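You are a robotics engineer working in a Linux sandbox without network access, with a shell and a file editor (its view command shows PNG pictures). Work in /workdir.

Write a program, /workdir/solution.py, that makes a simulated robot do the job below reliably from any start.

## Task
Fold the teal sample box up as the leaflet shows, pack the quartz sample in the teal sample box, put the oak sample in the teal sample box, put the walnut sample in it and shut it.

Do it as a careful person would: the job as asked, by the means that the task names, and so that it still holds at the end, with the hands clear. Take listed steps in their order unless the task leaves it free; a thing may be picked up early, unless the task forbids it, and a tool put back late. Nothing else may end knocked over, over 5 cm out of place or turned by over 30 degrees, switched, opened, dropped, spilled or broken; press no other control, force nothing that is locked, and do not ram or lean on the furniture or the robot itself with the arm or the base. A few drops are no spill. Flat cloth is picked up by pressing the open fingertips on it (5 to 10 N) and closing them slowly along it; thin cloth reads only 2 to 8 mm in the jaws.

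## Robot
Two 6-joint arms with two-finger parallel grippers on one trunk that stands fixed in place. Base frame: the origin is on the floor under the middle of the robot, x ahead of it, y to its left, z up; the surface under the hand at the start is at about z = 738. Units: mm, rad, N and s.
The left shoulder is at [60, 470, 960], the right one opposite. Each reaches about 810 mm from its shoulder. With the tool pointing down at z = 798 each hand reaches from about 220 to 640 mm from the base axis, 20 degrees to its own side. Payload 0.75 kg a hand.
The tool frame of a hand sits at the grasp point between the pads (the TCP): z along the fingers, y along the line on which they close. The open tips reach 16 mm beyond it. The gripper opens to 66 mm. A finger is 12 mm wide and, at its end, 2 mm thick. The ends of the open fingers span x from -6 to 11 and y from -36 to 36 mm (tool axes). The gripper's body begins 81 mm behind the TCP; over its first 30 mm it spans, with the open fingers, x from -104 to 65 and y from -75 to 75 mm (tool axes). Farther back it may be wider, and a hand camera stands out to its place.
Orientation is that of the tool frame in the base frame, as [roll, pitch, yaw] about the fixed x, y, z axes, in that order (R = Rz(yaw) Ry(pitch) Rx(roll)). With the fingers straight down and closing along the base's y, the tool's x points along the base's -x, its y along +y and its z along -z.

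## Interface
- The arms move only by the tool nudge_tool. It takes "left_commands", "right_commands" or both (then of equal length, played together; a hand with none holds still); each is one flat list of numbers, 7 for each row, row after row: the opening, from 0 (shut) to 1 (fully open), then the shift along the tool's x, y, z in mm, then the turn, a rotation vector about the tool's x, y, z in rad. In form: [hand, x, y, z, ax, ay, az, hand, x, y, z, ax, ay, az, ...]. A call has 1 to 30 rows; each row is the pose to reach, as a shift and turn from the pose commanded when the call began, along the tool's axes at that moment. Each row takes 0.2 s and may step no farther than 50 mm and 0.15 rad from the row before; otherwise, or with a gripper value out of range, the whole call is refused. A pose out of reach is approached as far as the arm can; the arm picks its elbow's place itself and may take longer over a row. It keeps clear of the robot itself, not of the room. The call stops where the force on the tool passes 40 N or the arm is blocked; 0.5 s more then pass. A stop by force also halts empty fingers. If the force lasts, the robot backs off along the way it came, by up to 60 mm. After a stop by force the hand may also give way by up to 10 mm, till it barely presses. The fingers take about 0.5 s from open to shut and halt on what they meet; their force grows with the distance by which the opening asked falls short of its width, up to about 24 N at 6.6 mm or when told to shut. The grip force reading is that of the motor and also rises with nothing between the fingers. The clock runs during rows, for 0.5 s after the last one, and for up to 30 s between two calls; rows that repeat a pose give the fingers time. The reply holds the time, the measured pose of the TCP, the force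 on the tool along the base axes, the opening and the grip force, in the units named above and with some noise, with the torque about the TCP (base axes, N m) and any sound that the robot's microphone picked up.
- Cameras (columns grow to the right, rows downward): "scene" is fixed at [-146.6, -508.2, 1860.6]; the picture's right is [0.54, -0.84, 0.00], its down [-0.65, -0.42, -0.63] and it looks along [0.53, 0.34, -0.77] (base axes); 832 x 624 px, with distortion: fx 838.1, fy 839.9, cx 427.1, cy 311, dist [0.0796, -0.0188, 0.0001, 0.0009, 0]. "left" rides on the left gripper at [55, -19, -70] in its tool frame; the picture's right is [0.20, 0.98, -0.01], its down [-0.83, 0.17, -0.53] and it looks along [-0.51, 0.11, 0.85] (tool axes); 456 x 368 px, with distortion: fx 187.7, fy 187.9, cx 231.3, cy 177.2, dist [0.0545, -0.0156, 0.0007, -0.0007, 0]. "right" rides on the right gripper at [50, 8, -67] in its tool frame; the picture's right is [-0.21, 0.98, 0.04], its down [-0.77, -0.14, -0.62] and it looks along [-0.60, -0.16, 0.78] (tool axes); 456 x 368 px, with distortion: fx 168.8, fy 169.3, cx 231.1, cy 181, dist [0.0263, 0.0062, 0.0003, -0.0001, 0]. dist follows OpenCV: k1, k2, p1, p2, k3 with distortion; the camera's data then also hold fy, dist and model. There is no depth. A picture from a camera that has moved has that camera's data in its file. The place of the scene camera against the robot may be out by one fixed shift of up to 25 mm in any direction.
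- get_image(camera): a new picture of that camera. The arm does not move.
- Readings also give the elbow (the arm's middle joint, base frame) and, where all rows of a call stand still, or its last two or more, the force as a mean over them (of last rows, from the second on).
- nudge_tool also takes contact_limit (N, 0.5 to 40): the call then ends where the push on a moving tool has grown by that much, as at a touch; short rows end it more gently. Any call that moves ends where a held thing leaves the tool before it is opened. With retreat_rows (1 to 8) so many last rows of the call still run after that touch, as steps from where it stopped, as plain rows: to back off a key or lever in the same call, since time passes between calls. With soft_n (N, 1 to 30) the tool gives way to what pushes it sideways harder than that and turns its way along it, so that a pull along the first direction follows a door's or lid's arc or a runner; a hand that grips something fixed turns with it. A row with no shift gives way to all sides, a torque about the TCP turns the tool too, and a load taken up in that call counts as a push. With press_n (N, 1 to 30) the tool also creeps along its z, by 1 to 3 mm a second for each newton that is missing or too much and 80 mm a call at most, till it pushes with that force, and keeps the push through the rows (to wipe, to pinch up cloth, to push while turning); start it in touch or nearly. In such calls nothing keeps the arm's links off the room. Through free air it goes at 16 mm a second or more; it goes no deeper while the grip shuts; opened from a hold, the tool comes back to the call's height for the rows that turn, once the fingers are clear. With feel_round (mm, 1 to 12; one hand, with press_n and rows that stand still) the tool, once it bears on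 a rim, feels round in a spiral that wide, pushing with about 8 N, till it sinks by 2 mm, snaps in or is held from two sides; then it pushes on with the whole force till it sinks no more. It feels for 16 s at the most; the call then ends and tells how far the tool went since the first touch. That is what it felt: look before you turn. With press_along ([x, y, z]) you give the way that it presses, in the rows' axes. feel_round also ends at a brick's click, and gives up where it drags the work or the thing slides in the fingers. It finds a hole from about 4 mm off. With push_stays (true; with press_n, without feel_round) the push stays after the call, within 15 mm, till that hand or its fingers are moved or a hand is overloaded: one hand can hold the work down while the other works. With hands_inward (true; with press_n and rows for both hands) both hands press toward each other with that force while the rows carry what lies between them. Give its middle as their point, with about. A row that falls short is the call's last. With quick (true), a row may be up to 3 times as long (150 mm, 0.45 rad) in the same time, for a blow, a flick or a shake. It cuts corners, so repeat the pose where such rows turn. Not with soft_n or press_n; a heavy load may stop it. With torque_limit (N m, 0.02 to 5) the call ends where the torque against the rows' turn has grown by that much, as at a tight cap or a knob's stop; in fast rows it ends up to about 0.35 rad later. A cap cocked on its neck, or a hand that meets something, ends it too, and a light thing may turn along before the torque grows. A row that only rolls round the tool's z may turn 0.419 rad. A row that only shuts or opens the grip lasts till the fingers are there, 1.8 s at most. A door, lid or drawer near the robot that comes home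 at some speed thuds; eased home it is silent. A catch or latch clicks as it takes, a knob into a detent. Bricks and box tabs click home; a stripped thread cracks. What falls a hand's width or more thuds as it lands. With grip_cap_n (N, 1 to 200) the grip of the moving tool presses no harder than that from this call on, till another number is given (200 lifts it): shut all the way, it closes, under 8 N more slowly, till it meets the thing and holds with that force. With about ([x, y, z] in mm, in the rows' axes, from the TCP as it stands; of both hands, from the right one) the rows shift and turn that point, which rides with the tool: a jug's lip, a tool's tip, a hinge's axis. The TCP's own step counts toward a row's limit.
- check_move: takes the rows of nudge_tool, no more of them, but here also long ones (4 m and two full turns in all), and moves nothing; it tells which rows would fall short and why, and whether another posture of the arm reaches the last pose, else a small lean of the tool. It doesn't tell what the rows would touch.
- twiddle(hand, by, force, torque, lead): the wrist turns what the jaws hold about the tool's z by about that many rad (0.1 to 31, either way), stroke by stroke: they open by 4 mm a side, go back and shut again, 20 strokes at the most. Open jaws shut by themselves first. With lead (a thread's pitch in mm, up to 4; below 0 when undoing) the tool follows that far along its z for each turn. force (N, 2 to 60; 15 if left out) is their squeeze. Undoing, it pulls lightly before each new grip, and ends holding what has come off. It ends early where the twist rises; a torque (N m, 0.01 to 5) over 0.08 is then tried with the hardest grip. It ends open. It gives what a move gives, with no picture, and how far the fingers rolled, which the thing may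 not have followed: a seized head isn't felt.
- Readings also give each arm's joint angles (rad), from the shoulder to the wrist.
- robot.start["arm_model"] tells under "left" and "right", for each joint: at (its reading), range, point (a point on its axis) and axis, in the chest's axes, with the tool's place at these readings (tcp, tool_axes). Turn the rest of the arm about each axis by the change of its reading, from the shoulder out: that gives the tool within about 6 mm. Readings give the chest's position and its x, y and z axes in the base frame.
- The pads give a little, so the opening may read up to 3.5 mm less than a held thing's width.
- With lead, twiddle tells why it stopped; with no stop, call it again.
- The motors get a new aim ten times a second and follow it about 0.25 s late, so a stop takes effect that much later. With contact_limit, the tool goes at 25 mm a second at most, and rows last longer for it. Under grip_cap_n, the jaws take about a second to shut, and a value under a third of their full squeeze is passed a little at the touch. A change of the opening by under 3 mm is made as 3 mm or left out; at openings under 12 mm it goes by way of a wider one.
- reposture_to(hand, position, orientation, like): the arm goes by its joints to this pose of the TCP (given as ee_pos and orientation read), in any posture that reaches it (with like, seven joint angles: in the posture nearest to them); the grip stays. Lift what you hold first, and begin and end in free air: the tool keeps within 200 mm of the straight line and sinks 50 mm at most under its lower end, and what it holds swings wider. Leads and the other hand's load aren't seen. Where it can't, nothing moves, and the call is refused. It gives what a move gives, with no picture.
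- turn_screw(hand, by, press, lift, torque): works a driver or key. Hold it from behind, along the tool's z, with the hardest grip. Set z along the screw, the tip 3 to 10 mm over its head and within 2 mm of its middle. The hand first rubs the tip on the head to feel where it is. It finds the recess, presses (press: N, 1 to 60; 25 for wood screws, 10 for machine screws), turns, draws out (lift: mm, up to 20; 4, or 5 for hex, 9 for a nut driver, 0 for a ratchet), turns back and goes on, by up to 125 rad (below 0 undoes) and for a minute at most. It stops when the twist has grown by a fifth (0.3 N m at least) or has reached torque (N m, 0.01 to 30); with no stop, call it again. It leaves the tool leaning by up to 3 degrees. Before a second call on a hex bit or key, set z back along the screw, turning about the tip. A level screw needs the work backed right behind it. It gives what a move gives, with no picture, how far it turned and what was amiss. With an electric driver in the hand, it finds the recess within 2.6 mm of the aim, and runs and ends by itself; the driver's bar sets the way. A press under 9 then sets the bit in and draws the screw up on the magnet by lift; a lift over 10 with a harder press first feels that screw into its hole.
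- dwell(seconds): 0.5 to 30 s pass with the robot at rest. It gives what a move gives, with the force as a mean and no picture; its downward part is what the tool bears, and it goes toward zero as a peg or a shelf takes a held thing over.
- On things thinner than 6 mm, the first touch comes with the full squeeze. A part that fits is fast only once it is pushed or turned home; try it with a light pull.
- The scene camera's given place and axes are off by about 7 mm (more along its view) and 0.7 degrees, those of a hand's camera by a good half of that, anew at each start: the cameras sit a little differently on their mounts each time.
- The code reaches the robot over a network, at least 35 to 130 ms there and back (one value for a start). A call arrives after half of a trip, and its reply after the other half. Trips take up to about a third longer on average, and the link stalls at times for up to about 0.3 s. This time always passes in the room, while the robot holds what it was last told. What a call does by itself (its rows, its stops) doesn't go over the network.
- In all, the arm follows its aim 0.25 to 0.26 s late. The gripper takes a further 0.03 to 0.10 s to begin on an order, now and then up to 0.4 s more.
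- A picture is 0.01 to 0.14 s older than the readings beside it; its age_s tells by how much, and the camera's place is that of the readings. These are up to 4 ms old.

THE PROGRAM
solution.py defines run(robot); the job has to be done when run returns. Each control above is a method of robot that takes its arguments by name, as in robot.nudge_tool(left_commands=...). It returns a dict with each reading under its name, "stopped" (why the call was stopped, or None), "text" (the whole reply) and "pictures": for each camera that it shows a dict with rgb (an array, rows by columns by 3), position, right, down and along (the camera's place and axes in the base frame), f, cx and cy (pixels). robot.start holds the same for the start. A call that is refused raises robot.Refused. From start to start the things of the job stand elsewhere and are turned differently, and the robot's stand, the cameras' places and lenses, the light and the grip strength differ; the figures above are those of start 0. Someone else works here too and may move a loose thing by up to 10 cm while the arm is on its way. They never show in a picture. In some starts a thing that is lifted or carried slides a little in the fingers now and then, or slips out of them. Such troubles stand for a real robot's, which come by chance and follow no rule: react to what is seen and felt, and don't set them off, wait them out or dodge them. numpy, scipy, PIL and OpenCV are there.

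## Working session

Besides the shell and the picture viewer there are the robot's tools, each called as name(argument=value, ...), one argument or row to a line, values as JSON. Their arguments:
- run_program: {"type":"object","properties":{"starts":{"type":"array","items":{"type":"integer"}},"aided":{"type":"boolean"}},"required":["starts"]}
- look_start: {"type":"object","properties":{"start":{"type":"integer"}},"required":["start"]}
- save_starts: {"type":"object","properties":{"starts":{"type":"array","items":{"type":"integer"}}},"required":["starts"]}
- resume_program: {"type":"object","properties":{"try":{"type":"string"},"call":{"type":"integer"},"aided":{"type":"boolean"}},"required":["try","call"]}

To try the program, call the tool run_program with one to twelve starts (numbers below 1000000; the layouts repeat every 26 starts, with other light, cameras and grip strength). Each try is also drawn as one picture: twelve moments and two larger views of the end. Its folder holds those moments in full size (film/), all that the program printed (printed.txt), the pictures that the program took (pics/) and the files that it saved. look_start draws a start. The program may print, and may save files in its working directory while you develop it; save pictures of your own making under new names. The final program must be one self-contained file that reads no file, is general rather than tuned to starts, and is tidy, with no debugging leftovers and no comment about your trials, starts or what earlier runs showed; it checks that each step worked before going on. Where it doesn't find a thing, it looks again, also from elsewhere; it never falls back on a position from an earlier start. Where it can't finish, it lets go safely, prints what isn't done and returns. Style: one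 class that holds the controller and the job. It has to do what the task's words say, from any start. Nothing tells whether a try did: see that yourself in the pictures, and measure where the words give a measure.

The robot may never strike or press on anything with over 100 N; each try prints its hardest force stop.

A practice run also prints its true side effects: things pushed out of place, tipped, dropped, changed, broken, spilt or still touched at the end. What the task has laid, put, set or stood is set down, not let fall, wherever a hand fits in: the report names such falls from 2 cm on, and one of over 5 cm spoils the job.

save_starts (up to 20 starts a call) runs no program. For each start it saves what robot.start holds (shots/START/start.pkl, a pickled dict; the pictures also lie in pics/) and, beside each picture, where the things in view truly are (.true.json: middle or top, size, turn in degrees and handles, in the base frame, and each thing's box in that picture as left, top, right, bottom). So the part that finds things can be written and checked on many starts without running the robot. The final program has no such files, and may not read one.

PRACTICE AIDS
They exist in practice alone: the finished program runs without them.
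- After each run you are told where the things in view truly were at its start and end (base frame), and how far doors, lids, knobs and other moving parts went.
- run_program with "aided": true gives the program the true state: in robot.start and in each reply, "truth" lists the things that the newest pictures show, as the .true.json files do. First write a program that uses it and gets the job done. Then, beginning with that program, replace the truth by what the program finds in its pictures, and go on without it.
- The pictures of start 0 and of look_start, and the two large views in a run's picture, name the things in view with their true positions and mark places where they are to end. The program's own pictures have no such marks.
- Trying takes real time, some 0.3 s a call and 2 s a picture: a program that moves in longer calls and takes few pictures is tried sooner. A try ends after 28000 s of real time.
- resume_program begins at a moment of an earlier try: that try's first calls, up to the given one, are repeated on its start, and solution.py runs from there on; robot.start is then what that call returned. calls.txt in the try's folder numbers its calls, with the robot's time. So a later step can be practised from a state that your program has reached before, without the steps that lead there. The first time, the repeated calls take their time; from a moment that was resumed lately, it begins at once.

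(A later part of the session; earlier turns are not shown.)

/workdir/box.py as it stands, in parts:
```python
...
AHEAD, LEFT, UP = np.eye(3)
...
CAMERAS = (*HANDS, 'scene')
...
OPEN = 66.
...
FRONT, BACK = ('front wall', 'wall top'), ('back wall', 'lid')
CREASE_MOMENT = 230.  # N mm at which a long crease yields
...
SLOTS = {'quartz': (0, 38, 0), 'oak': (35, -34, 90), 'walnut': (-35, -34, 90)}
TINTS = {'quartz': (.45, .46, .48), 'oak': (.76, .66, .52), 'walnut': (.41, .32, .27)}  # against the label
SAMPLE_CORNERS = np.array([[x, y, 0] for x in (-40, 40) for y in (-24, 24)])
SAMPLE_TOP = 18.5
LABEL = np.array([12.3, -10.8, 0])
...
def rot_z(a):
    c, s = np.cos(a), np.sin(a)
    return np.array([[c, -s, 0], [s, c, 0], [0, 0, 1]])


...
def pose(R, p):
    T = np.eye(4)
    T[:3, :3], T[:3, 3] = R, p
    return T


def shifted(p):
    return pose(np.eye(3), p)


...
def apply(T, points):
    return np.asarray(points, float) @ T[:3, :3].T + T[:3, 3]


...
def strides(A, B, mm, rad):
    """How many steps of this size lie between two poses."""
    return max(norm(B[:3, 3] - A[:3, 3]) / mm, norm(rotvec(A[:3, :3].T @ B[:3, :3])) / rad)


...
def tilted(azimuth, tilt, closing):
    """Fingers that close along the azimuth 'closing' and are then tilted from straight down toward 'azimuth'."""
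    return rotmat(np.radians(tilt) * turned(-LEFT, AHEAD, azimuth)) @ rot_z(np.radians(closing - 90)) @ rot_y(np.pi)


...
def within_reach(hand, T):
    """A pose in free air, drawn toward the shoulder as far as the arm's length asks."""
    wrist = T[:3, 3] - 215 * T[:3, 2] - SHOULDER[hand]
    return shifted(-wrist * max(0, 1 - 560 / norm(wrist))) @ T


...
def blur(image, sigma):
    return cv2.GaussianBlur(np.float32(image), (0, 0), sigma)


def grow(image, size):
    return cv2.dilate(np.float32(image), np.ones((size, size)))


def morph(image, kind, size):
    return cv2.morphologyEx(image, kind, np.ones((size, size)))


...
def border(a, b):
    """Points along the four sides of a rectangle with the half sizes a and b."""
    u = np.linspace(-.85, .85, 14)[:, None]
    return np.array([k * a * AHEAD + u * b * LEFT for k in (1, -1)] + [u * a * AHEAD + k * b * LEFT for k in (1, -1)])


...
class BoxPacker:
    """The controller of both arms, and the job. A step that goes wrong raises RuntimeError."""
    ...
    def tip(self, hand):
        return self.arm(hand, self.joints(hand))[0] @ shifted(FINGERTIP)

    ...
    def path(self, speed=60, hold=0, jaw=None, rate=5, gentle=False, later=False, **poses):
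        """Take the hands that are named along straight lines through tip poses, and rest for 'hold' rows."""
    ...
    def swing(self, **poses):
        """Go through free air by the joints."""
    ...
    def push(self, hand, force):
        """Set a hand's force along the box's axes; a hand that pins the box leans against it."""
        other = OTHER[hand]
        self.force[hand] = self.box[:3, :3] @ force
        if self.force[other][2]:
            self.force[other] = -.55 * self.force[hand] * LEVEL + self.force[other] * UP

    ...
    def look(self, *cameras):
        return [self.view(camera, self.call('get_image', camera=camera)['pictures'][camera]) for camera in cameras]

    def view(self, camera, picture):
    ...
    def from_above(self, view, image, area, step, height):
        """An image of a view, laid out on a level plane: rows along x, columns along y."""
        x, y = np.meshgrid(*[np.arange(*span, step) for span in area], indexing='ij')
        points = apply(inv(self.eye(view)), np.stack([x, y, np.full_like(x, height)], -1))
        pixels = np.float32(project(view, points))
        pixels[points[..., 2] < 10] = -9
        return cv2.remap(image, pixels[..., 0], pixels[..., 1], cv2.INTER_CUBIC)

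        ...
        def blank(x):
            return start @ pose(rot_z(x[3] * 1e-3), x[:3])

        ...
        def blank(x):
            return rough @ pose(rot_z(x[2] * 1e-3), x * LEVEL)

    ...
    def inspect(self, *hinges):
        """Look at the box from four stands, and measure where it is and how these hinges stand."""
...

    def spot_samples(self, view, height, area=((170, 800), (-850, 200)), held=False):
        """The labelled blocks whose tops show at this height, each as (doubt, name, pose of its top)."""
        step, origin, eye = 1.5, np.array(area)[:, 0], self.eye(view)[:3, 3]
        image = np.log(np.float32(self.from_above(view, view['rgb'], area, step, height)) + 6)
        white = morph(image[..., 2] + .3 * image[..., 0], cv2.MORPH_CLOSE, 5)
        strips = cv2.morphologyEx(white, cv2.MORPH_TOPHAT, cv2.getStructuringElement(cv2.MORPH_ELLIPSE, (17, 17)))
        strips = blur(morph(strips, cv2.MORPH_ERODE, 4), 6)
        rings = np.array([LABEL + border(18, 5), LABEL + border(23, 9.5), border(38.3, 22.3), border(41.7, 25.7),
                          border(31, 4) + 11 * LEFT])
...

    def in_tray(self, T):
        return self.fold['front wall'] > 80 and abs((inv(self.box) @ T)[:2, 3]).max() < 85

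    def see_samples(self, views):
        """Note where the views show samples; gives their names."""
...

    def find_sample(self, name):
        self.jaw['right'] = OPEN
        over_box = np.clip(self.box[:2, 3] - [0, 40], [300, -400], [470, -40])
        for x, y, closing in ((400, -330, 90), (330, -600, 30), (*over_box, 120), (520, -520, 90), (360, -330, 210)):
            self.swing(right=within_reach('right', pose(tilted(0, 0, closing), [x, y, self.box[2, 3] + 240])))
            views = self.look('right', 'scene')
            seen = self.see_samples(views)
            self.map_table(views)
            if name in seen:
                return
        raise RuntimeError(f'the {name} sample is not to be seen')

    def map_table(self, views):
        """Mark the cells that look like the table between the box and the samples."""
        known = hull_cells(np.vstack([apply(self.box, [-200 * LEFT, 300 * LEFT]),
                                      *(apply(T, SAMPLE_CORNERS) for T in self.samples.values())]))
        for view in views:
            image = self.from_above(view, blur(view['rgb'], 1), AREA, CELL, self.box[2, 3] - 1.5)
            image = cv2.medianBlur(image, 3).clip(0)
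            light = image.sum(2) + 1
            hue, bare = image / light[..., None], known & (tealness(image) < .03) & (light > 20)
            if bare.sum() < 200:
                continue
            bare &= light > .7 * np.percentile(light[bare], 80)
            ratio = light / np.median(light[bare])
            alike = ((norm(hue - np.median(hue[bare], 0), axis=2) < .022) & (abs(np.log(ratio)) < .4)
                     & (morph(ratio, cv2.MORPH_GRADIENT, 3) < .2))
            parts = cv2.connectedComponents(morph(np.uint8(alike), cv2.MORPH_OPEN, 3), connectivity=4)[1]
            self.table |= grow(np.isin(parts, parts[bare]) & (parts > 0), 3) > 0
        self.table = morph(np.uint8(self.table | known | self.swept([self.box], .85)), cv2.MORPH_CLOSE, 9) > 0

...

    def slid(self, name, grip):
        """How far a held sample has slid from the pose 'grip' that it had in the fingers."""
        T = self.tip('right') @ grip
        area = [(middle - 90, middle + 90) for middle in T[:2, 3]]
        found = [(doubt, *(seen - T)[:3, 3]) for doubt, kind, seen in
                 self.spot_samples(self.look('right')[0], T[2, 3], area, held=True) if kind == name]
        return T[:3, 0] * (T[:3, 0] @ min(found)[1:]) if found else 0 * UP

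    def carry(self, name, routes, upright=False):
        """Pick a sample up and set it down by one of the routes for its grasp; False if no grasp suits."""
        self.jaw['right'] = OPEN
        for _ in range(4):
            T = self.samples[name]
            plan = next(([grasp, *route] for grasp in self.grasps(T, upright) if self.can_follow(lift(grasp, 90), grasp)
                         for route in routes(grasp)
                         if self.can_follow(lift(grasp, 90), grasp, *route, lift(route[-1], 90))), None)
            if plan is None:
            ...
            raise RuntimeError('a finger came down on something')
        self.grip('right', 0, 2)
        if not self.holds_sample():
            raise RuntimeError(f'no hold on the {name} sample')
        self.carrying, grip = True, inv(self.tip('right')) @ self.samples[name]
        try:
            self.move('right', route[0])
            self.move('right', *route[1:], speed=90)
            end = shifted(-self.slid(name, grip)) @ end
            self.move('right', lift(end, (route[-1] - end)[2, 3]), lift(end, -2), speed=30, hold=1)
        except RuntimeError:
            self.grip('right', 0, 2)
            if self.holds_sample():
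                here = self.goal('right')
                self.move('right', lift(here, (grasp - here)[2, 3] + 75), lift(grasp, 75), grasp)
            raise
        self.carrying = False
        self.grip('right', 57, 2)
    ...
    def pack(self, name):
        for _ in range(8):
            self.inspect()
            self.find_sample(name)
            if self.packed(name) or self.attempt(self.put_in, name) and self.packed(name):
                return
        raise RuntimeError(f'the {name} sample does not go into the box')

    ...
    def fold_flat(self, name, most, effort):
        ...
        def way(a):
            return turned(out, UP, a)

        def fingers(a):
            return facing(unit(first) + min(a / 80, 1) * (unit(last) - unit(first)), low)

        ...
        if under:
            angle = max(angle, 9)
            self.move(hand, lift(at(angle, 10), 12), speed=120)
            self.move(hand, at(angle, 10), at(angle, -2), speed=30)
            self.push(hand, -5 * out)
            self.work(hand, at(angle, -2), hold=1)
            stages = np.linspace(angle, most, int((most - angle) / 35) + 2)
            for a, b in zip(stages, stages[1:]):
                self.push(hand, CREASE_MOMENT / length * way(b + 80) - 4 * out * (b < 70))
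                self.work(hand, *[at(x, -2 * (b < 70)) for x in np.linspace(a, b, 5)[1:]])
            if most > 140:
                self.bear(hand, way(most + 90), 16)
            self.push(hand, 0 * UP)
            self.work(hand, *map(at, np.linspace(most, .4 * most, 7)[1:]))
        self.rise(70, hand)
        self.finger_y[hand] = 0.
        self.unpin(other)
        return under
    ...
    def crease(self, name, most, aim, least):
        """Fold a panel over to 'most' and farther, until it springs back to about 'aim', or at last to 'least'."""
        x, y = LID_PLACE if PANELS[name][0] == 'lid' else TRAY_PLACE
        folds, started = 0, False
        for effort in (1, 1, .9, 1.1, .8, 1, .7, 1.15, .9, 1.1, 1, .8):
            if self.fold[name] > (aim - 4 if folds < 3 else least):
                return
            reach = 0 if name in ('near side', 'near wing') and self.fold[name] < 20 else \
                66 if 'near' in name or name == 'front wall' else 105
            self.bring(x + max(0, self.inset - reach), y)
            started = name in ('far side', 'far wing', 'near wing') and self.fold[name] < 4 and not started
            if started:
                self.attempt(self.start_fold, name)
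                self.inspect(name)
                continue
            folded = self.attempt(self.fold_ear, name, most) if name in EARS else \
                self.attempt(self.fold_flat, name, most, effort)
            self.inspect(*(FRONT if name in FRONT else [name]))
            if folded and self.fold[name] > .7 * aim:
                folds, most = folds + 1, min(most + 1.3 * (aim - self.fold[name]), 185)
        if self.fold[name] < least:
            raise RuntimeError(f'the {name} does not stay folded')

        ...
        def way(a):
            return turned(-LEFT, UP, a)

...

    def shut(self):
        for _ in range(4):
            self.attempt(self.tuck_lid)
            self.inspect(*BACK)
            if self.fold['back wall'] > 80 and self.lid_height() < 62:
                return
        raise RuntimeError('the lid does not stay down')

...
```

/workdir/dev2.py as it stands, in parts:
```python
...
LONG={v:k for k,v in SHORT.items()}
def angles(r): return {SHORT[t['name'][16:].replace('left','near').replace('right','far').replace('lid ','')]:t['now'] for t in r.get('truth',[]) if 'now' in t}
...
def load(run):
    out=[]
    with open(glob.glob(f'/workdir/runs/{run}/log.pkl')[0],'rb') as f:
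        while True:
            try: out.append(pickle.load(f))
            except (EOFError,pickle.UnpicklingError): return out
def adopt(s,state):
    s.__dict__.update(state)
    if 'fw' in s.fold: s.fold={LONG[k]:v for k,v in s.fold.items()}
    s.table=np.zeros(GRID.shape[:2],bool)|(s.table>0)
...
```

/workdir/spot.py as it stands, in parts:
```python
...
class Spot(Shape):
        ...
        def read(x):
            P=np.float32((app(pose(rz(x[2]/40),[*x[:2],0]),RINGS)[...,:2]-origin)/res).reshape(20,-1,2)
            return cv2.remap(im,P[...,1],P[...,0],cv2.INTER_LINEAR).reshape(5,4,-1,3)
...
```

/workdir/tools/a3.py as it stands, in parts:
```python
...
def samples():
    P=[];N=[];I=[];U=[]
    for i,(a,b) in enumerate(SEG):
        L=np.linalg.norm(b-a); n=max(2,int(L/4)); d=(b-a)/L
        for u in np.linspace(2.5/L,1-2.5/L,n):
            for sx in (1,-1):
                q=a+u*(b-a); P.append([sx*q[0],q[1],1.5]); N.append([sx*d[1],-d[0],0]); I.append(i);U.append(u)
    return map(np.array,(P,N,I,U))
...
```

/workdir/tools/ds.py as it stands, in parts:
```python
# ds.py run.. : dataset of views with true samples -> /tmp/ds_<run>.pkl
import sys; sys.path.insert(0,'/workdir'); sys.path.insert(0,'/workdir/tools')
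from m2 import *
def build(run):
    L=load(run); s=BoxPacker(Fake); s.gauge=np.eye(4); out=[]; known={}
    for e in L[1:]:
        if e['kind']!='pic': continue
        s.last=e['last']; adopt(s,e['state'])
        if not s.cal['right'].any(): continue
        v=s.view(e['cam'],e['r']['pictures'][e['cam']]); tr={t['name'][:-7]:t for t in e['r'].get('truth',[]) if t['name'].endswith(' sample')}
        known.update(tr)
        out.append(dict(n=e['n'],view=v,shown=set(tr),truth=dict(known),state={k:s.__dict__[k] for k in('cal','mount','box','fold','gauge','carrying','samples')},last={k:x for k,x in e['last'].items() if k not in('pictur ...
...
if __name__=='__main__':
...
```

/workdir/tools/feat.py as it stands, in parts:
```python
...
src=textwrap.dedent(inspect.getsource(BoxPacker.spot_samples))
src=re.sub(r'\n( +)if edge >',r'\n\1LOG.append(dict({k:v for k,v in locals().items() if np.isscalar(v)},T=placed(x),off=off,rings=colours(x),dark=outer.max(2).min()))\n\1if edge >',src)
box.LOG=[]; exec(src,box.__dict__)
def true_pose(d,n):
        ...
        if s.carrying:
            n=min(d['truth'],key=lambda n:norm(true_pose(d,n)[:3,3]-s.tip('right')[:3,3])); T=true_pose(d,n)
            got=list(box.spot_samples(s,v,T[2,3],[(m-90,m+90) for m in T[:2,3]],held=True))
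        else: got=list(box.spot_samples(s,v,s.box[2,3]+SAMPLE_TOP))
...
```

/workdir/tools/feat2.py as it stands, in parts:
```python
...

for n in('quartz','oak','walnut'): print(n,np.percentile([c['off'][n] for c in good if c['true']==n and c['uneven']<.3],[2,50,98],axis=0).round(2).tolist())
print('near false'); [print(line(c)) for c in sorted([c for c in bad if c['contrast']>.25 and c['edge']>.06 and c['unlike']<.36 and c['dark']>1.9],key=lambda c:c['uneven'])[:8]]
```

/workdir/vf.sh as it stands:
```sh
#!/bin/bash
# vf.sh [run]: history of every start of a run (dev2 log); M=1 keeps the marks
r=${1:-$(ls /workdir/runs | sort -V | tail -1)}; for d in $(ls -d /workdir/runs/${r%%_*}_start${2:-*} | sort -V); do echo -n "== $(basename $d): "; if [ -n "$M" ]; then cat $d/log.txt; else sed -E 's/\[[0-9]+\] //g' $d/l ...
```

View /workdir/pics/a.png

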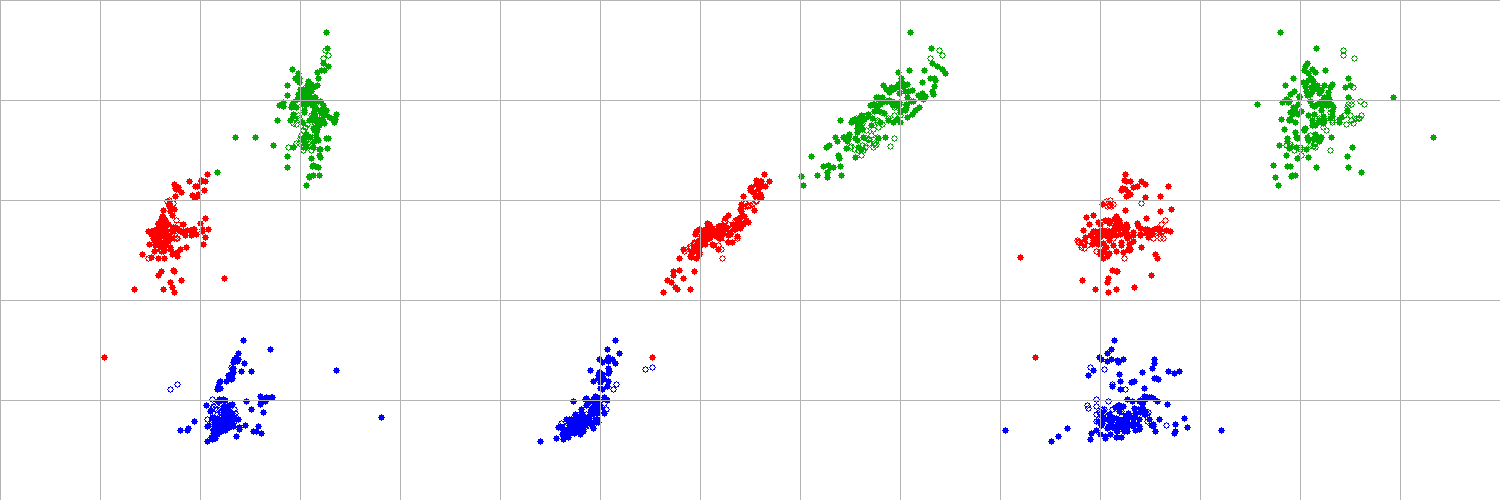

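```bash
cd /workdir && python3 - <<'EOF'
s=open('box.py').read()
old=s[s.index("    def spot_samples"):s.index("    def in_tray")]
new='''    def spot_samples(self, view, height, area=((170, 800), (-850, 200))):
        """The labelled blocks whose tops show at this height, each as (doubt, name, pose of its top)."""
        step, origin, eye = 1.5, np.array(area)[:, 0], self.eye(view)[:3, 3]
        image = np.log(np.float32(self.from_above(view, view['rgb'], area, step, height)) + 6)
        white = morph(image[..., 2] + .3 * image[..., 0], cv2.MORPH_CLOSE, 5)
        strips = cv2.morphologyEx(white, cv2.MORPH_TOPHAT, cv2.getStructuringElement(cv2.MORPH_ELLIPSE, (17, 17)))
        strips = blur(morph(strips, cv2.MORPH_ERODE, 4), 6)
        word = [[k * u, v, 0] for span in ((11.5, 15.5), (0, 9)) for k in (1, -1)
                for u in np.linspace(*span, 7) for v in (-1.5, 1.5)]
        rings = np.array([LABEL + border(18, 5), LABEL + border(23, 9.5), border(38.3, 22.3), border(41.7, 25.7),
                          border(31, 4) + 11 * LEFT, LABEL + word])
        u, v, _ = rings[[1, 2, 4]].reshape(-1, 3).T
        smooth = np.c_[u ** 0, u, v, u * u]
        shading = smooth @ np.linalg.pinv(smooth)

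        def placed(x):
            return pose(rot_z(x[2] / 40), [*x[:2], height])

        def colours(x):
            pixels = np.float32((apply(placed(x), rings)[..., :2] - origin) / step)
            return cv2.remap(image, pixels[..., 1], pixels[..., 0], cv2.INTER_LINEAR).reshape(len(rings), 4, -1, 3)

        def worth(x):
            label, around, inner, outer, top, _ = colours(x).mean(2)
            return (np.sqrt(np.maximum(label - around, 0)[:, 2]).sum() + .7 * np.sqrt(norm(inner - outer, axis=1)).sum()
                    - abs(inner - top.mean(0)).mean(1).sum())

        peaks = np.argwhere((strips == grow(strips, 21)) & (strips > .05))
        for peak in sorted(peaks, key=lambda p: -white[tuple(p)] - 2 * strips[tuple(p)])[:25]:
            x = max((np.r_[origin + step * peak + (rot_z(a) @ (along * AHEAD - LABEL))[:2], 40 * a]
                     for a in np.arange(0, 6.28, .175) for along in (-5, 0, 5)), key=worth)
            for size in (3, 3, 2, 2, 1, 1, 1, .5, .5):
                x = max([x, *(x + size * np.eye(3)), *(x - size * np.eye(3))], key=worth)
            T, (label, around, inner, outer, top, letters) = placed(x), colours(x)
            tint = np.exp(np.median([around, top], (0, 1, 2)) - np.percentile(label, 80, axis=(0, 1)))
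            looks = np.array([tint.mean(), tint[0] - tint[2], letters[:2].mean() - letters[2:].mean()])
            unlike, name = min((norm((looks - LOOKS[name]) / [.15, .05, .13]), name) for name in LOOKS)
            contrast = (label - around).mean(1)[:, 2].min()
            face = np.reshape([around, inner, top], (-1, 3))
            uneven = np.percentile(abs(face - shading @ face), 85)
            edge = np.sort(norm((inner - outer).mean(1), axis=1))[1]
            clear = contrast > .3 and uneven < .18 and outer.max(2).min() > 1.9
            expected = name in self.samples and strides(T, self.samples[name], 30 if self.carrying else 12, .25) < 1
            if edge > .07 and unlike < 2.6 and (clear or expected and contrast > .1 and uneven < .4):
                far = norm(eye - T[:3, 3]) / view['f']
                yield far + (view['camera'] != 'right') + 8 * uneven + .3 * unlike, name, T

'''
s=s.replace(old,new)
s=s.replace('''TINTS = {'quartz': (.45, .46, .48), 'oak': (.76, .66, .52), 'walnut': (.41, .32, .27)}  # against the label
''','''# How each looks beside its white label: its brightness, its warmth, and how much of the label its name leaves blank.
LOOKS = {'quartz': (.46, -.01, 0), 'oak': (.62, .25, .3), 'walnut': (.34, .14, 0)}
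''')
old=s[s.index("    def find_sample"):s.index("    def map_table")]
new='''    def find_sample(self, name):
        """Look for a sample from above: where it last was, and then all over the table and the box."""
        self.jaw['right'] = OPEN
        last = np.clip(self.samples[name][:2, 3] if name in self.samples else [400, -330], [290, -650], [560, -30])
        over_box = np.clip(self.box[:2, 3] - [0, 40], [300, -400], [470, -40])
        for x, y, closing in ((*last, 90), (320, -280, 70), (470, -330, 110), (*over_box, 120), (330, -560, 30),
                              (500, -520, 90), (*last, 170), (400, -400, 200)):
            self.swing(right=within_reach('right', pose(tilted(0, 0, closing), [x, y, self.box[2, 3] + 240])))
            views = self.look('right', 'scene')
            seen = self.see_samples(views)
            self.map_table(views)
            if name in seen:
                return
        raise RuntimeError(f'the {name} sample is not to be seen')

'''
s=s.replace(old,new)
old=s[s.index("    def slid"):s.index("    def carry")]
new='''    def slid(self, name, grip):
        """How far a held sample has slid from the pose 'grip' that it had in the fingers."""
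        T = self.samples[name] = self.tip('right') @ grip
        area = [(middle - 90, middle + 90) for middle in T[:2, 3]]
        found = [(seen - T)[:3, 3] for _, kind, seen in self.spot_samples(self.look('right')[0], T[2, 3], area)
                 if kind == name]
        return T[:3, 0] * (T[:3, 0] @ min(found, key=norm, default=0 * UP))

'''
s=s.replace(old,new)
s=s.replace('''            end = shifted(-self.slid(name, grip)) @ end
''','''            end, self.samples[name] = shifted(-self.slid(name, grip)) @ end, end @ grip
''')
open('box.py','w').write(s)
t=open('tools/feat.py').read().replace("off=off,","looks=looks,held=self.carrying,").replace(",held=True))","))").replace("T=true_pose(d,n)\n","T=true_pose(d,n); s.samples=dict(s.samples,**{n:T})\n")
open('tools/feat.py','w').write(t)
t=open('tools/feat2.py').read().replace("c['off'][n]","c['looks']").replace("c['unlike']<.36","c['unlike']<2.8")
open('tools/feat2.py','w').write(t)
EOF
export OMP_NUM_THREADS=1; (python3 tools/feat.py 084_start{2,5,7} & python3 tools/feat.py 084_start{8,9,10}; wait) >/dev/null; python3 tools/feat2.py
cat > tools/shots.py <<'EOF'
# sample detection on the saved starts (uncalibrated cameras)
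import sys,json; sys.path.insert(0,'/workdir/tools')
from m2 import *
tot={c:0 for c in CAMERAS}; worst=[]
for k in sorted(int(d) for d in os.listdir('/workdir/shots') if d.isdigit()):
    class R: start=pickle.load(open(f'/workdir/shots/{k}/start.pkl','rb'))
    s=BoxPacker(R); tr={}
    for f in glob.glob(f'/workdir/shots/{k}/pics/*.true.json'):
        j=json.load(open(f)); j=j if isinstance(j,list) else j['things']
        tr.update({t['name'][:-7]:t for t in j if t['name'].endswith(' sample')})
    if not tr: continue
    z=next(iter(tr.values()))['centre'][2]+10
    for cam in CAMERAS:
        for doubt,name,T in s.spot_samples(s.view(cam,R.start['pictures'][cam]),z):
            tot[cam]+=1; t=tr.get(name)
            if t is None: print(k,cam,name,'untrue?'); continue
            e=norm(T[:2,3]-t['centre'][:2]); a=(np.degrees(np.arctan2(T[1,0],T[0,0]))-t['yaw']+180)%360-180
            if e>(50 if cam=='scene' else 80) or abs(a)>12: print(k,cam,name,f'{e:.0f} {a:.0f} {doubt:.1f}')
print(tot)
EOF
python3 tools/shots.py
```

```text
562 511 3909 1 misnamed 18
right contrast [-0.19  0.1   0.37  0.65  1.28  1.33  1.34]
right uneven [0.04 0.04 0.04 0.08 0.4  0.51 0.75]
right edge [0.03 0.09 0.14 0.4  1.22 1.59 1.85]
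right unlike [0.   0.01 0.04 0.11 0.32 0.36 0.49]
right dark [1.79 1.79 1.79 3.92 4.64 4.73 4.87]
scene contrast [-0.16 -0.09  0.24  0.71  1.26  1.32  1.32]
scene uneven [0.04 0.05 0.05 0.09 0.25 0.63 0.67]
scene edge [0.13 0.14 0.17 0.48 1.15 1.32 1.49]
scene unlike [0.01 0.04 0.05 0.1  0.15 0.18 0.27]
scene dark [2.36 2.41 2.63 3.89 4.37 4.42 4.44]
missed
start10 52 r q>q d173 e5/0  con0.74 une0.09 edg0.27 unl0.10 dar1.79
start2 12 r q>q d253 e6/0  con-0.02 une0.29 edg0.16 unl0.18 dar3.30
start2 667 r o>o d85 e7/0 H con-0.19 une0.45 edg0.62 unl0.27 dar3.00
start5 510 r w>w d257 e7/8  con0.74 une0.50 edg0.11 unl0.39 dar3.00
start5 681 r w>w d256 e6/-2  con0.82 une0.51 edg0.10 unl0.12 dar2.92
start5 705 r w>w d256 e6/-3  con0.78 une0.49 edg0.10 unl0.17 dar3.12
start5 721 r o>w d75 e1/1 H con0.62 une0.13 edg0.69 unl0.34 dar2.84
start5 730 r w>w d256 e6/-3  con0.83 une0.51 edg0.10 unl0.12 dar2.99
start7 9 r q>q d250 e8/-1  con0.24 une0.29 edg0.16 unl0.01 dar2.76
start8 17 r w>w d219 e4/-0  con1.29 une0.23 edg0.06 unl0.07 dar3.48
start8 756 r q>o d181 e1/-1  con0.11 une0.14 edg1.76 unl0.49 dar1.79
false
start8 776 r w>q d106 e55/35 H con0.11 une0.45 edg0.27 unl0.24 dar1.79Traceback (most recent call last):
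  File "/workdir/tools/feat.py", line 22, in <module>
    else: got=list(box.spot_samples(s,v,s.box[2,3]+SAMPLE_TOP))
              ~~~~^^^^^^^^^^^^^^^^^^^^^^^^^^^^^^^^^^^^^^^^^^^^^
  File "<string>", line 10, in spot_samples
ValueError: setting an array element with a sequence. The requested array has an inhomogeneous shape after 1 dimensions. The detected shape was (6,) + inhomogeneous part.
Traceback (most recent call last):
  File "/workdir/tools/feat.py", line 22, in <module>
    else: got=list(box.spot_samples(s,v,s.box[2,3]+SAMPLE_TOP))
              ~~~~^^^^^^^^^^^^^^^^^^^^^^^^^^^^^^^^^^^^^^^^^^^^^
  File "<string>", line 10, in spot_samples
ValueError: setting an array element with a sequence. The requested array has an inhomogeneous shape after 1 dimensions. The detected shape was (6,) + inhomogeneous part.
Traceback (most recent call last):
  File "/workdir/tools/feat2.py", line 12, in <module>
    for n in('quartz','oak','walnut'): print(n,np.percentile([c['looks'] for c in good if c['true']==n and c['uneven']<.3],[2,50,98],axis=0).round(2).tolist())
                                                              ~^^^^^^^^^
KeyError: 'looks'
Traceback (most recent call last):
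  File "/workdir/tools/shots.py", line 14, in <module>
    for doubt,name,T in s.spot_samples(s.view(cam,R.start['pictures'][cam]),z):
                        ~~~~~~~~~~~~~~^^^^^^^^^^^^^^^^^^^^^^^^^^^^^^^^^^^^^^^^
  File "/workdir/box.py", line 939, in spot_samples
    rings = np.array([LABEL + border(18, 5), LABEL + border(23, 9.5), border(38.3, 22.3), border(41.7, 25.7),
ValueError: setting an array element with a sequence. The requested array has an inhomogeneous shape after 1 dimensions. The detected shape was (6,) + inhomogeneous part.
```

```bash
cd /workdir && python3 - <<'EOF'
s=open('box.py').read()
s=s.replace('''        word = [[k * u, v, 0] for span in ((11.5, 15.5), (0, 9)) for k in (1, -1)
                for u in np.linspace(*span, 7) for v in (-1.5, 1.5)]
''','''        word = [[[k * u, v, 0] for u in np.linspace(*span, 7) for v in (-1.5, 1.5)]
                for span in ((11.5, 15.5), (0, 9)) for k in (1, -1)]
''')
s=s.replace('''            pixels = np.float32((apply(placed(x), rings)[..., :2] - origin) / step)
            return cv2.remap(image, pixels[..., 1], pixels[..., 0], cv2.INTER_LINEAR).reshape(len(rings), 4, -1, 3)
''','''            pixels = np.float32((apply(placed(x), rings)[..., :2] - origin) / step).reshape(len(rings), -1, 2)
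            return cv2.remap(image, pixels[..., 1], pixels[..., 0], cv2.INTER_LINEAR).reshape(rings.shape)
''')
open('box.py','w').write(s)
EOF
export OMP_NUM_THREADS=1; (python3 tools/feat.py 084_start{2,5,7} & python3 tools/feat.py 084_start{8,9,10}; wait) >/dev/null; python3 tools/feat2.py | grep -v -E "^(scene|right) (edge|dark|contrast)"; python3 tools/shots.py
```

```text
562 520 3909 0 misnamed 5
right uneven [0.04 0.04 0.04 0.08 0.4  0.51 0.75]
right unlike [0.08 0.11 0.18 0.5  1.33 2.81 4.13]
scene uneven [0.04 0.05 0.05 0.09 0.25 0.63 0.67]
scene unlike [0.12 0.15 0.23 0.54 1.23 4.27 4.92]
missed
start10 47 r q>q d81 e6/8 H con0.66 une0.19 edg0.27 unl2.92 dar2.83
start10 52 r q>q d173 e5/0  con0.74 une0.09 edg0.27 unl0.74 dar1.79
start2 12 r q>q d253 e6/0  con-0.02 une0.29 edg0.16 unl4.13 dar3.30
start2 667 r o>o d85 e7/0 H con-0.19 une0.45 edg0.62 unl2.07 dar3.00
start5 510 r w>w d257 e7/8  con0.74 une0.50 edg0.11 unl2.29 dar3.00
start5 681 r w>q d256 e6/-2  con0.82 une0.51 edg0.10 unl1.57 dar2.92
start5 705 r w>w d256 e6/-3  con0.78 une0.49 edg0.10 unl1.22 dar3.12
start5 726 r q>q d205 e2/1  con0.55 une0.43 edg0.63 unl0.50 dar3.18
start5 730 r w>w d256 e6/-3  con0.83 une0.51 edg0.10 unl1.58 dar2.99
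start7 9 r q>q d250 e8/-1  con0.24 une0.29 edg0.16 unl3.78 dar2.76
start8 17 r w>w d219 e4/-0  con1.29 une0.23 edg0.06 unl1.13 dar3.48
false
quartz [[0.37, -0.04, -0.1], [0.45, -0.03, -0.0], [0.54, 0.03, 0.06]]
oak [[0.55, 0.19, 0.26], [0.62, 0.24, 0.32], [0.66, 0.3, 0.42]]
walnut [[0.3, 0.09, -0.31], [0.33, 0.14, -0.01], [0.41, 0.19, 0.08]]
near false
start5 9 r w>w d248 e31/179  con0.86 une0.21 edg0.09 unl0.97 dar3.75
start5 516 s w>q d1068 e182/100  con0.28 une0.31 edg0.20 unl1.37 dar3.09
start7 464 s q>o d853 e126/-146  con0.36 une0.34 edg0.13 unl2.54 dar3.63
start10 261 r o>w d331 e40/-149  con0.32 une0.34 edg0.06 unl2.32 dar3.46
start5 481 s q>q d1574 e327/-65  con0.28 une0.35 edg0.17 unl2.62 dar2.65
start5 516 s q>q d1584 e336/-70  con0.32 une0.35 edg0.26 unl2.13 dar2.77
start9 12 r o>o d286 e43/-153  con0.27 une0.39 edg0.08 unl0.89 dar3.56
start5 117 s q>q d1534 e281/82  con0.38 une0.39 edg0.12 unl0.65 dar2.74
7 left walnut 44 -14 4.6
18 scene walnut 56 2 4.1
40 scene walnut 55 2 4.4
40 scene quartz 51 -0 4.3
66 scene oak 52 2 3.8
{'left': 13, 'right': 94, 'scene': 102}
```

```bash
cd /workdir && M=1 ./vf.sh 084 8 | grep -o "preLw.*flap" ; M=1 ./vf.sh 084 8 | grep -o "poke+12.*preRs"; cat tools/full.py
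```

```text
preLw:1/6 [506] poke-40 Lw?:37/40 [529] Lw:48 [557] Lw:55 [585] Lw:90 [613] poke+21 flap:58 [642] lift_lid:bw16,0 [664] raise_back:bw30,lid3 [686] : [695] put_inq (701 quartz moved 74) <702 ! put in: no hold on the quartz sample> put_inq?: [717] put_inq slid2/-0 put_inq: [741] put_ino slid-/0 put_ino: [765] put_inw slid-/-2 tilt5 put_inw: [791] put_inw slid-/0 tuck_lid:bw90,100/93,flap
poke+12 Ls:84 [118] <130 ! fold flat: stopped in row 2 (right hand): the force on the tool passed its limit at 42 N> Ls?:94 [145] drag: [163] preRs
# full.py run a b : tip|lag|jaw, felt force and true changes for calls a..b
from m2 import *
run=sys.argv[1]; a,b=map(int,sys.argv[2:4]); s=BoxPacker(Fake); shown={}; prev={}
for e in load(run)[1:]:
    if e['kind']!='move' or not a<=e['n']<=b: continue
    s.last=e['last']; adopt(s,e['state']); out=''; I=inv(s.box)
    for h in HANDS:
        p=(I@s.tip(h))[:3,3]; g=(I@s.goal(h))[:3,3]; key=np.r_[p,g,s.width(h),s.pushing[h]/3]
        if h in prev and abs(key-prev[h]).max()<1.5: continue
        prev[h]=key; out+=' %s(%.0f %.0f %.0f|%.0f %.0f %.0f|w%.0f F%.0f %.0f %.0f)'%(h[0].upper(),*p,*(p-g),s.width(h),*felt(s,h))
    A=angles(s.last); B=true_box(s.last.get('truth',[]))
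    if B is not None: D=I@B; A.update(bx=D[0,3],by=D[1,3],bz=D[2,3],ba=np.degrees(D[1,0]))
    for t in s.last.get('truth',[]):
        if t['name'].endswith(' sample'): A.update({t['name'][0]+k:v for k,v in zip('xyzt',[*apply(I,t['centre']),t.get('tilt') or 0])})
    for n,v in A.items():
        if abs(v-shown.setdefault(n,v))>1.8: out+=f' {n}={v:.0f}'; shown[n]=v
    if out: print(e['n'],out.replace('-0 ','0 ').replace('-0|','0|'),(e['last']['stopped'] or '')[:80])
```

```bash
cd /workdir/tools && python3 full.py 084_start8 530 549; echo; python3 full.py 084_start8 590 600; echo; python3 full.py 084_start8 122 131; echo; python3 full.py 084_start5 419 426
```

```text
530  L(40 222 83|0 0 -1|w0 F3 -2 2) R(-94 213 87|0 1 -1|w66 F1 3 -4) 
531  L(40 223 15|0 1 -1|w0 F2 -2 1) 
532  L(39 223 4|-1 1 -1|w0 F5 -5 -3) 
533  L(41 222 3|1 0 -2|w0 F1 -1 -25) 
534  R(-97 210 27|-1 -2 -2|w66 F1 5 -9) 
535  R(-84 211 15|0 -1 -2|w66 F0 0 -2) 
536  R(-75 209 18|9 -3 1|w66 F4 2 -4) Lw=47 
537  L(41 222 3|1 0 -2|w0 F-3 -2 -27) R(-52 203 29|16 -9 0|w66 F6 1 5) Lw=86 
538  R(-50 207 27|1 -4 -4|w66 F6 2 1) Lw=90 
539  R(-48 214 20|-11 2 -5|w66 F10 6 -13) Lw=95 
540  R(-50 220 10|-23 8 -5|w66 F7 1 -3) Lw=85 
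542  R(-51 220 8|-24 8 -7|w66 F7 -1 -4) Lw=81 
544  L(42 222 4|2 0 -1|w0 F-1 1 -21) R(-74 213 27|-2 0 1|w66 F1 2 -2) Lw=55 
545  R(-73 214 97|-1 2 0|w66 F-2 -5 9) Lw=50 
546  L(41 222 4|1 0 -1|w0 F1 -1 -4) 
547  L(41 222 115|1 0 0|w0 F1 0 0) 
548  L(-11 257 165|9 -8 -5|w66 F-1 1 3) R(-7 -77 166|13 38 -4|w66 F1 1 0) 
549  L(-19 264 170|1 -1 0|w66 F0 1 3) R(-18 -115 169|2 0 -1|w66 F-1 -1 3) 

590  L(40 223 4|0 1 -1|w0 F3 -3 -29) R(-86 211 35|1 -1 -2|w66 F1 3 -7) 
591  R(-75 211 22|1 -1 -3|w66 F-1 -1 0) 
592  R(-63 206 24|13 -6 -1|w66 F3 0 -2) Lw=69 
593  R(-51 205 30|10 -7 0|w66 F5 3 0) Lw=89 
594  R(-43 207 28|4 -5 -1|w66 F5 0 2) Lw=106 
595  R(-40 211 22|-5 0 -1|w66 F9 6 -14) Lw=119 
596  R(-32 213 16|-5 1 2|w66 F5 2 -6) Lw=156 
597  Lw=158 
600  R(-73 214 28|-1 2 1|w66 F1 3 -5) Lw=89 

122  L(45 19 3|0 1 -2|w0 F2 -2 -28) R(-72 6 109|2 1 -1|w66 F1 2 -4) 
123  R(-76 5 49|-1 0 -2|w66 F1 1 -5) 
124  R(-63 5 38|0 0 -1|w66 F-2 -3 5) 
125  R(-53 -1 39|10 -6 -1|w66 F3 2 -5) Ls=96 
126  R(-38 0 35|6 -5 -2|w66 F3 1 -5) Ls=121 
127  R(-26 3 30|1 -2 4|w66 F6 4 -6) Ls=144 Lbe=-20 Lfe=-20 
128  R(-21 10 23|0 4 16|w66 F15 21 -40) Ls=160 Lbe=-72 Lfe=-72 
129  R(-20 10 22|0 4 14|w66 F12 18 -46) Lbe=-79 Lfe=-79 
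130  L(46 20 4|0 0 0|w0 F0 0 -1) R(-21 10 25|0 0 0|w66 F1 1 -3) Lbe=-77 Lfe=-77 stopped in row 2 (right hand): the force on the tool passed its limit at 42 N (t
131  L(44 15 7|-2 -4 3|w25 F1 0 -4) R(-19 11 25|1 0 1|w66 F1 2 -11) Ls=158 Lbe=-71 Lfe=-71 bx=8 

422  L(-25 250 71|0 0 -1|w0 F4 -2 -5) R(-25 -55 69|0 0 -3|w0 F0 -1 -1) 
423  L(-25 250 2|0 0 1|w0 F5 -3 -20) R(-25 -55 3|0 0 2|w0 F5 6 -18) 
424  L(-25 251 2|0 1 0|w0 F3 -2 -27) R(-25 -55 3|0 0 1|w0 F1 1 -19) 
425  L(-27 174 2|0 0 0|w0 F0 0 -3) R(-40 -132 6|0 0 0|w0 F0 0 -3) bx=-10 by=-74 stopped in row 8 (left hand): the force on the tool passed its limit at 40 N (th
426  L(-23 179 2|4 5 0|w25 F0 -3 -4) R(-40 -129 7|0 3 1|w25 F-1 -3 2) by=-76 
```

```bash
cd /workdir/tools && cat > stg.py <<'EOF'
# stg.py panel run.. : per stage of a fold, true angle and the working tip's lag (outward, up)
from m2 import *
for run in sys.argv[2:]:
  L=load(run)[1:]
  for k in sys.argv[1].split(','):
    name=LONG[k]; h=FLAT_FOLDS[name][0]; out=PANELS[name][2]; s=BoxPacker(Fake); txt=''
    for e in L:
        if e['kind']=='measure' and txt and txt[-1]!='|': txt+=' |'
        if e['kind']!='move' or e['state'].get('tag')!=k: continue
        s.last=e['last']; adopt(s,e['state'])
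        if norm(s.force[h])>0 and angles(s.last).get(k,99)>60: l=s.lag(h); txt+=' %.0f(%.0f,%.0f)'%(angles(s.last).get(k,np.nan),-l@out,-l[2])
    print(run[4:],k,txt.replace('-0,','0,').replace('-0)','0)'))
EOF
python3 stg.py Lw,Rw,Ls,Rs 084_start{2,5,7,8,10} | sort -k2,2 -s
```

```text
start2 Ls  72(-1,-2) 104(-1,-1) 135(0,2) 146(2,16) 150(1,14) 156(-1,11) 158(-1,10) |
start5 Ls  72(-1,-1) 100(2,-1) 136(1,1) 146(4,17) 150(3,14) 156(1,11) 158(1,10) |
start7 Ls  74(-2,-3) 105(-1,-2) 136(1,1) 146(3,16) 149(2,14) 155(0,11) 157(0,10) |
start8 Ls  63(5,2) 93(4,2) 127(6,1) 143(8,15) 147(7,14) 147(7,14) 148(7,13) | 96(-10,-1) 121(-6,-2) 144(-1,4) 160(0,15) 162(0,14) 160(0,0) |
start10 Ls  76(-1,-2) 105(1,-2) 136(2,1) 146(4,15) 151(3,13) 158(1,9) 158(1,9) |
start2 Lw  81(-29,16) | 88(-12,0) 96(0,-4) 129(2,-3) 160(2,0) 163(1,-1) 163(1,-1) 163(1,-1) |
start5 Lw  84(-31,17) | 78(-7,-2) 94(2,-3) 133(1,-3) 164(2,0) 164(1,0) 164(1,0) 164(1,0) |
start7 Lw  85(-31,16) | 81(-6,-2) 105(0,-4) 140(1,-5) 170(1,-3) 166(1,-2) 163(1,0) 163(1,0) |
start8 Lw  80(-29,17) | 86(-16,0) 90(-1,-4) 95(11,-5) 85(23,-4) 83(23,-4) 81(24,-6) 80(24,-6) | 60(-10,-1) 85(-11,-1) 97(-1,-2) 104(11,-3) 87(24,-3) 85(24,-4) 85(24,-5) 83(24,-7) | 69(-13,-1) 89(-10,0) 106(-4,-2) 119(5,-1) 156(5,2) 158(4,1) 158(4,1) 159(4,1) |
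start10 Lw  87(-32,15) | 84(-6,-1) 109(-1,-4) 141(-1,-5) 162(0,0) 162(0,0) 159(0,1) 159(0,1) |
start2 Rs  70(0,0) 94(2,0) 123(2,1) 138(9,8) 142(17,21) 144(17,19) 146(17,18) 147(17,18) | 95(-6,-1) 126(-4,-2) 143(3,6) 147(12,21) 151(12,19) 158(11,15) 158(11,15) |
start5 Rs  74(-4,-1) 99(-1,-3) 125(2,0) 138(9,9) 143(16,22) 145(17,20) 146(17,19) 147(17,19) | 95(-6,0) 124(-4,-1) 143(3,6) 147(13,21) 148(13,20) 154(12,18) 157(11,16) |
start7 Rs  69(2,4) 93(3,4) 119(4,6) 138(9,10) 143(16,22) 145(17,20) 147(17,19) 148(17,19) | 97(-7,-1) 127(-5,-2) 144(3,6) 148(13,21) 151(12,20) 157(11,17) 157(11,16) |
start8 Rs  77(7,6) 111(4,5) 137(9,8) 143(19,22) 145(19,20) 147(19,19) 147(19,19) | 98(-7,-1) 128(-5,-1) 143(5,7) 148(14,22) 150(14,20) 157(13,16) 157(13,16) |
start10 Rs  75(-5,-3) 97(0,-2) 123(2,0) 137(10,8) 142(18,20) 143(19,19) 145(18,18) 146(18,18) | 96(-7,0) 125(-6,-1) 142(2,6) 146(14,20) 147(15,19) 148(14,19) 151(14,17) |
start2 Rw  66(4,2) 92(4,4) 120(4,5) 168(-1,-3) 170(-1,-4) 170(-2,-4) |
start5 Rw  67(3,2) 92(3,3) 118(4,5) 170(0,-4) 172(-1,-5) 172(-1,-5) |
start7 Rw  71(1,1) 97(2,1) 131(1,1) 172(-1,-4) 172(-1,-4) 172(-1,-3) |
start8 Rw  70(1,1) 95(2,1) 119(5,4) 169(-1,-3) 170(-2,-4) 169(-1,-3) |
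start10 Rw  67(2,3) 92(3,3) 119(3,5) 167(-1,-2) 169(-2,-3) 170(-2,-4) |
```

```bash
cd /workdir && python3 - <<'EOF'
s=open('box.py').read()
def rep(a,b):
    global s
    assert s.count(a)==1,(s.count(a),a)
    s=s.replace(a,b)
rep('''                self.push(hand, CREASE_MOMENT / length * way(b + 80) - 4 * out * (b < 70))
''','''                inward = 4 if b < 70 else 2.5 if b < 145 and 'wing' in name else 0
                self.push(hand, CREASE_MOMENT / length * way(b + 80) - inward * out)
''')
rep('''            self.inspect(*(FRONT if name in FRONT else [name]))
''','''            self.inspect(*(FRONT if name in FRONT else [name]))
            if name in FRONT and self.fold['wall top'] > 8:
                # The pictures tell the sum of the two bends better than each, and the wall top has not been folded yet.
                self.fold.update({name: self.fold[name] + self.fold['wall top'] - 8, 'wall top': 8})
''')
rep('''    def shut(self):
        for _ in range(4):
''','''    def shut(self):
        self.inspect()
        for name in itertools.filterfalse(self.packed, SLOTS):
            self.pack(name)
            self.inspect()
        for _ in range(4):
''')
open('box.py','w').write(s)
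EOF
cd tools && python3 dry2.py 13 2>&1 | tail -5 | cut -c1-400
```

```text
The box is folded, packed and shut.
459 calls 6 s {'': 182, 'park': 233, 'fold_Ls': 15, 'startRs': 101, 'fold_Rs': 20, 'fold_Rfe': 29, 'fold_Lfe': 17, 'fold_fw': 38, 'roll_': 16, 'fold_Rbe': 28, 'fold_Lbe': 18, 'drag': 137, 'startRw': 199, 'fold_Rw': 7, 'startLw': 210, 'fold_Lw': 7, 'fold_flap': 29, 'lift_': 21, 'raise': 68, 'put_i': 163, 'tuck_': 52} {'quartz': array([-0., 38.]), 'oak': array([ 35., -34.]), 'walnut': array([-35., -
```

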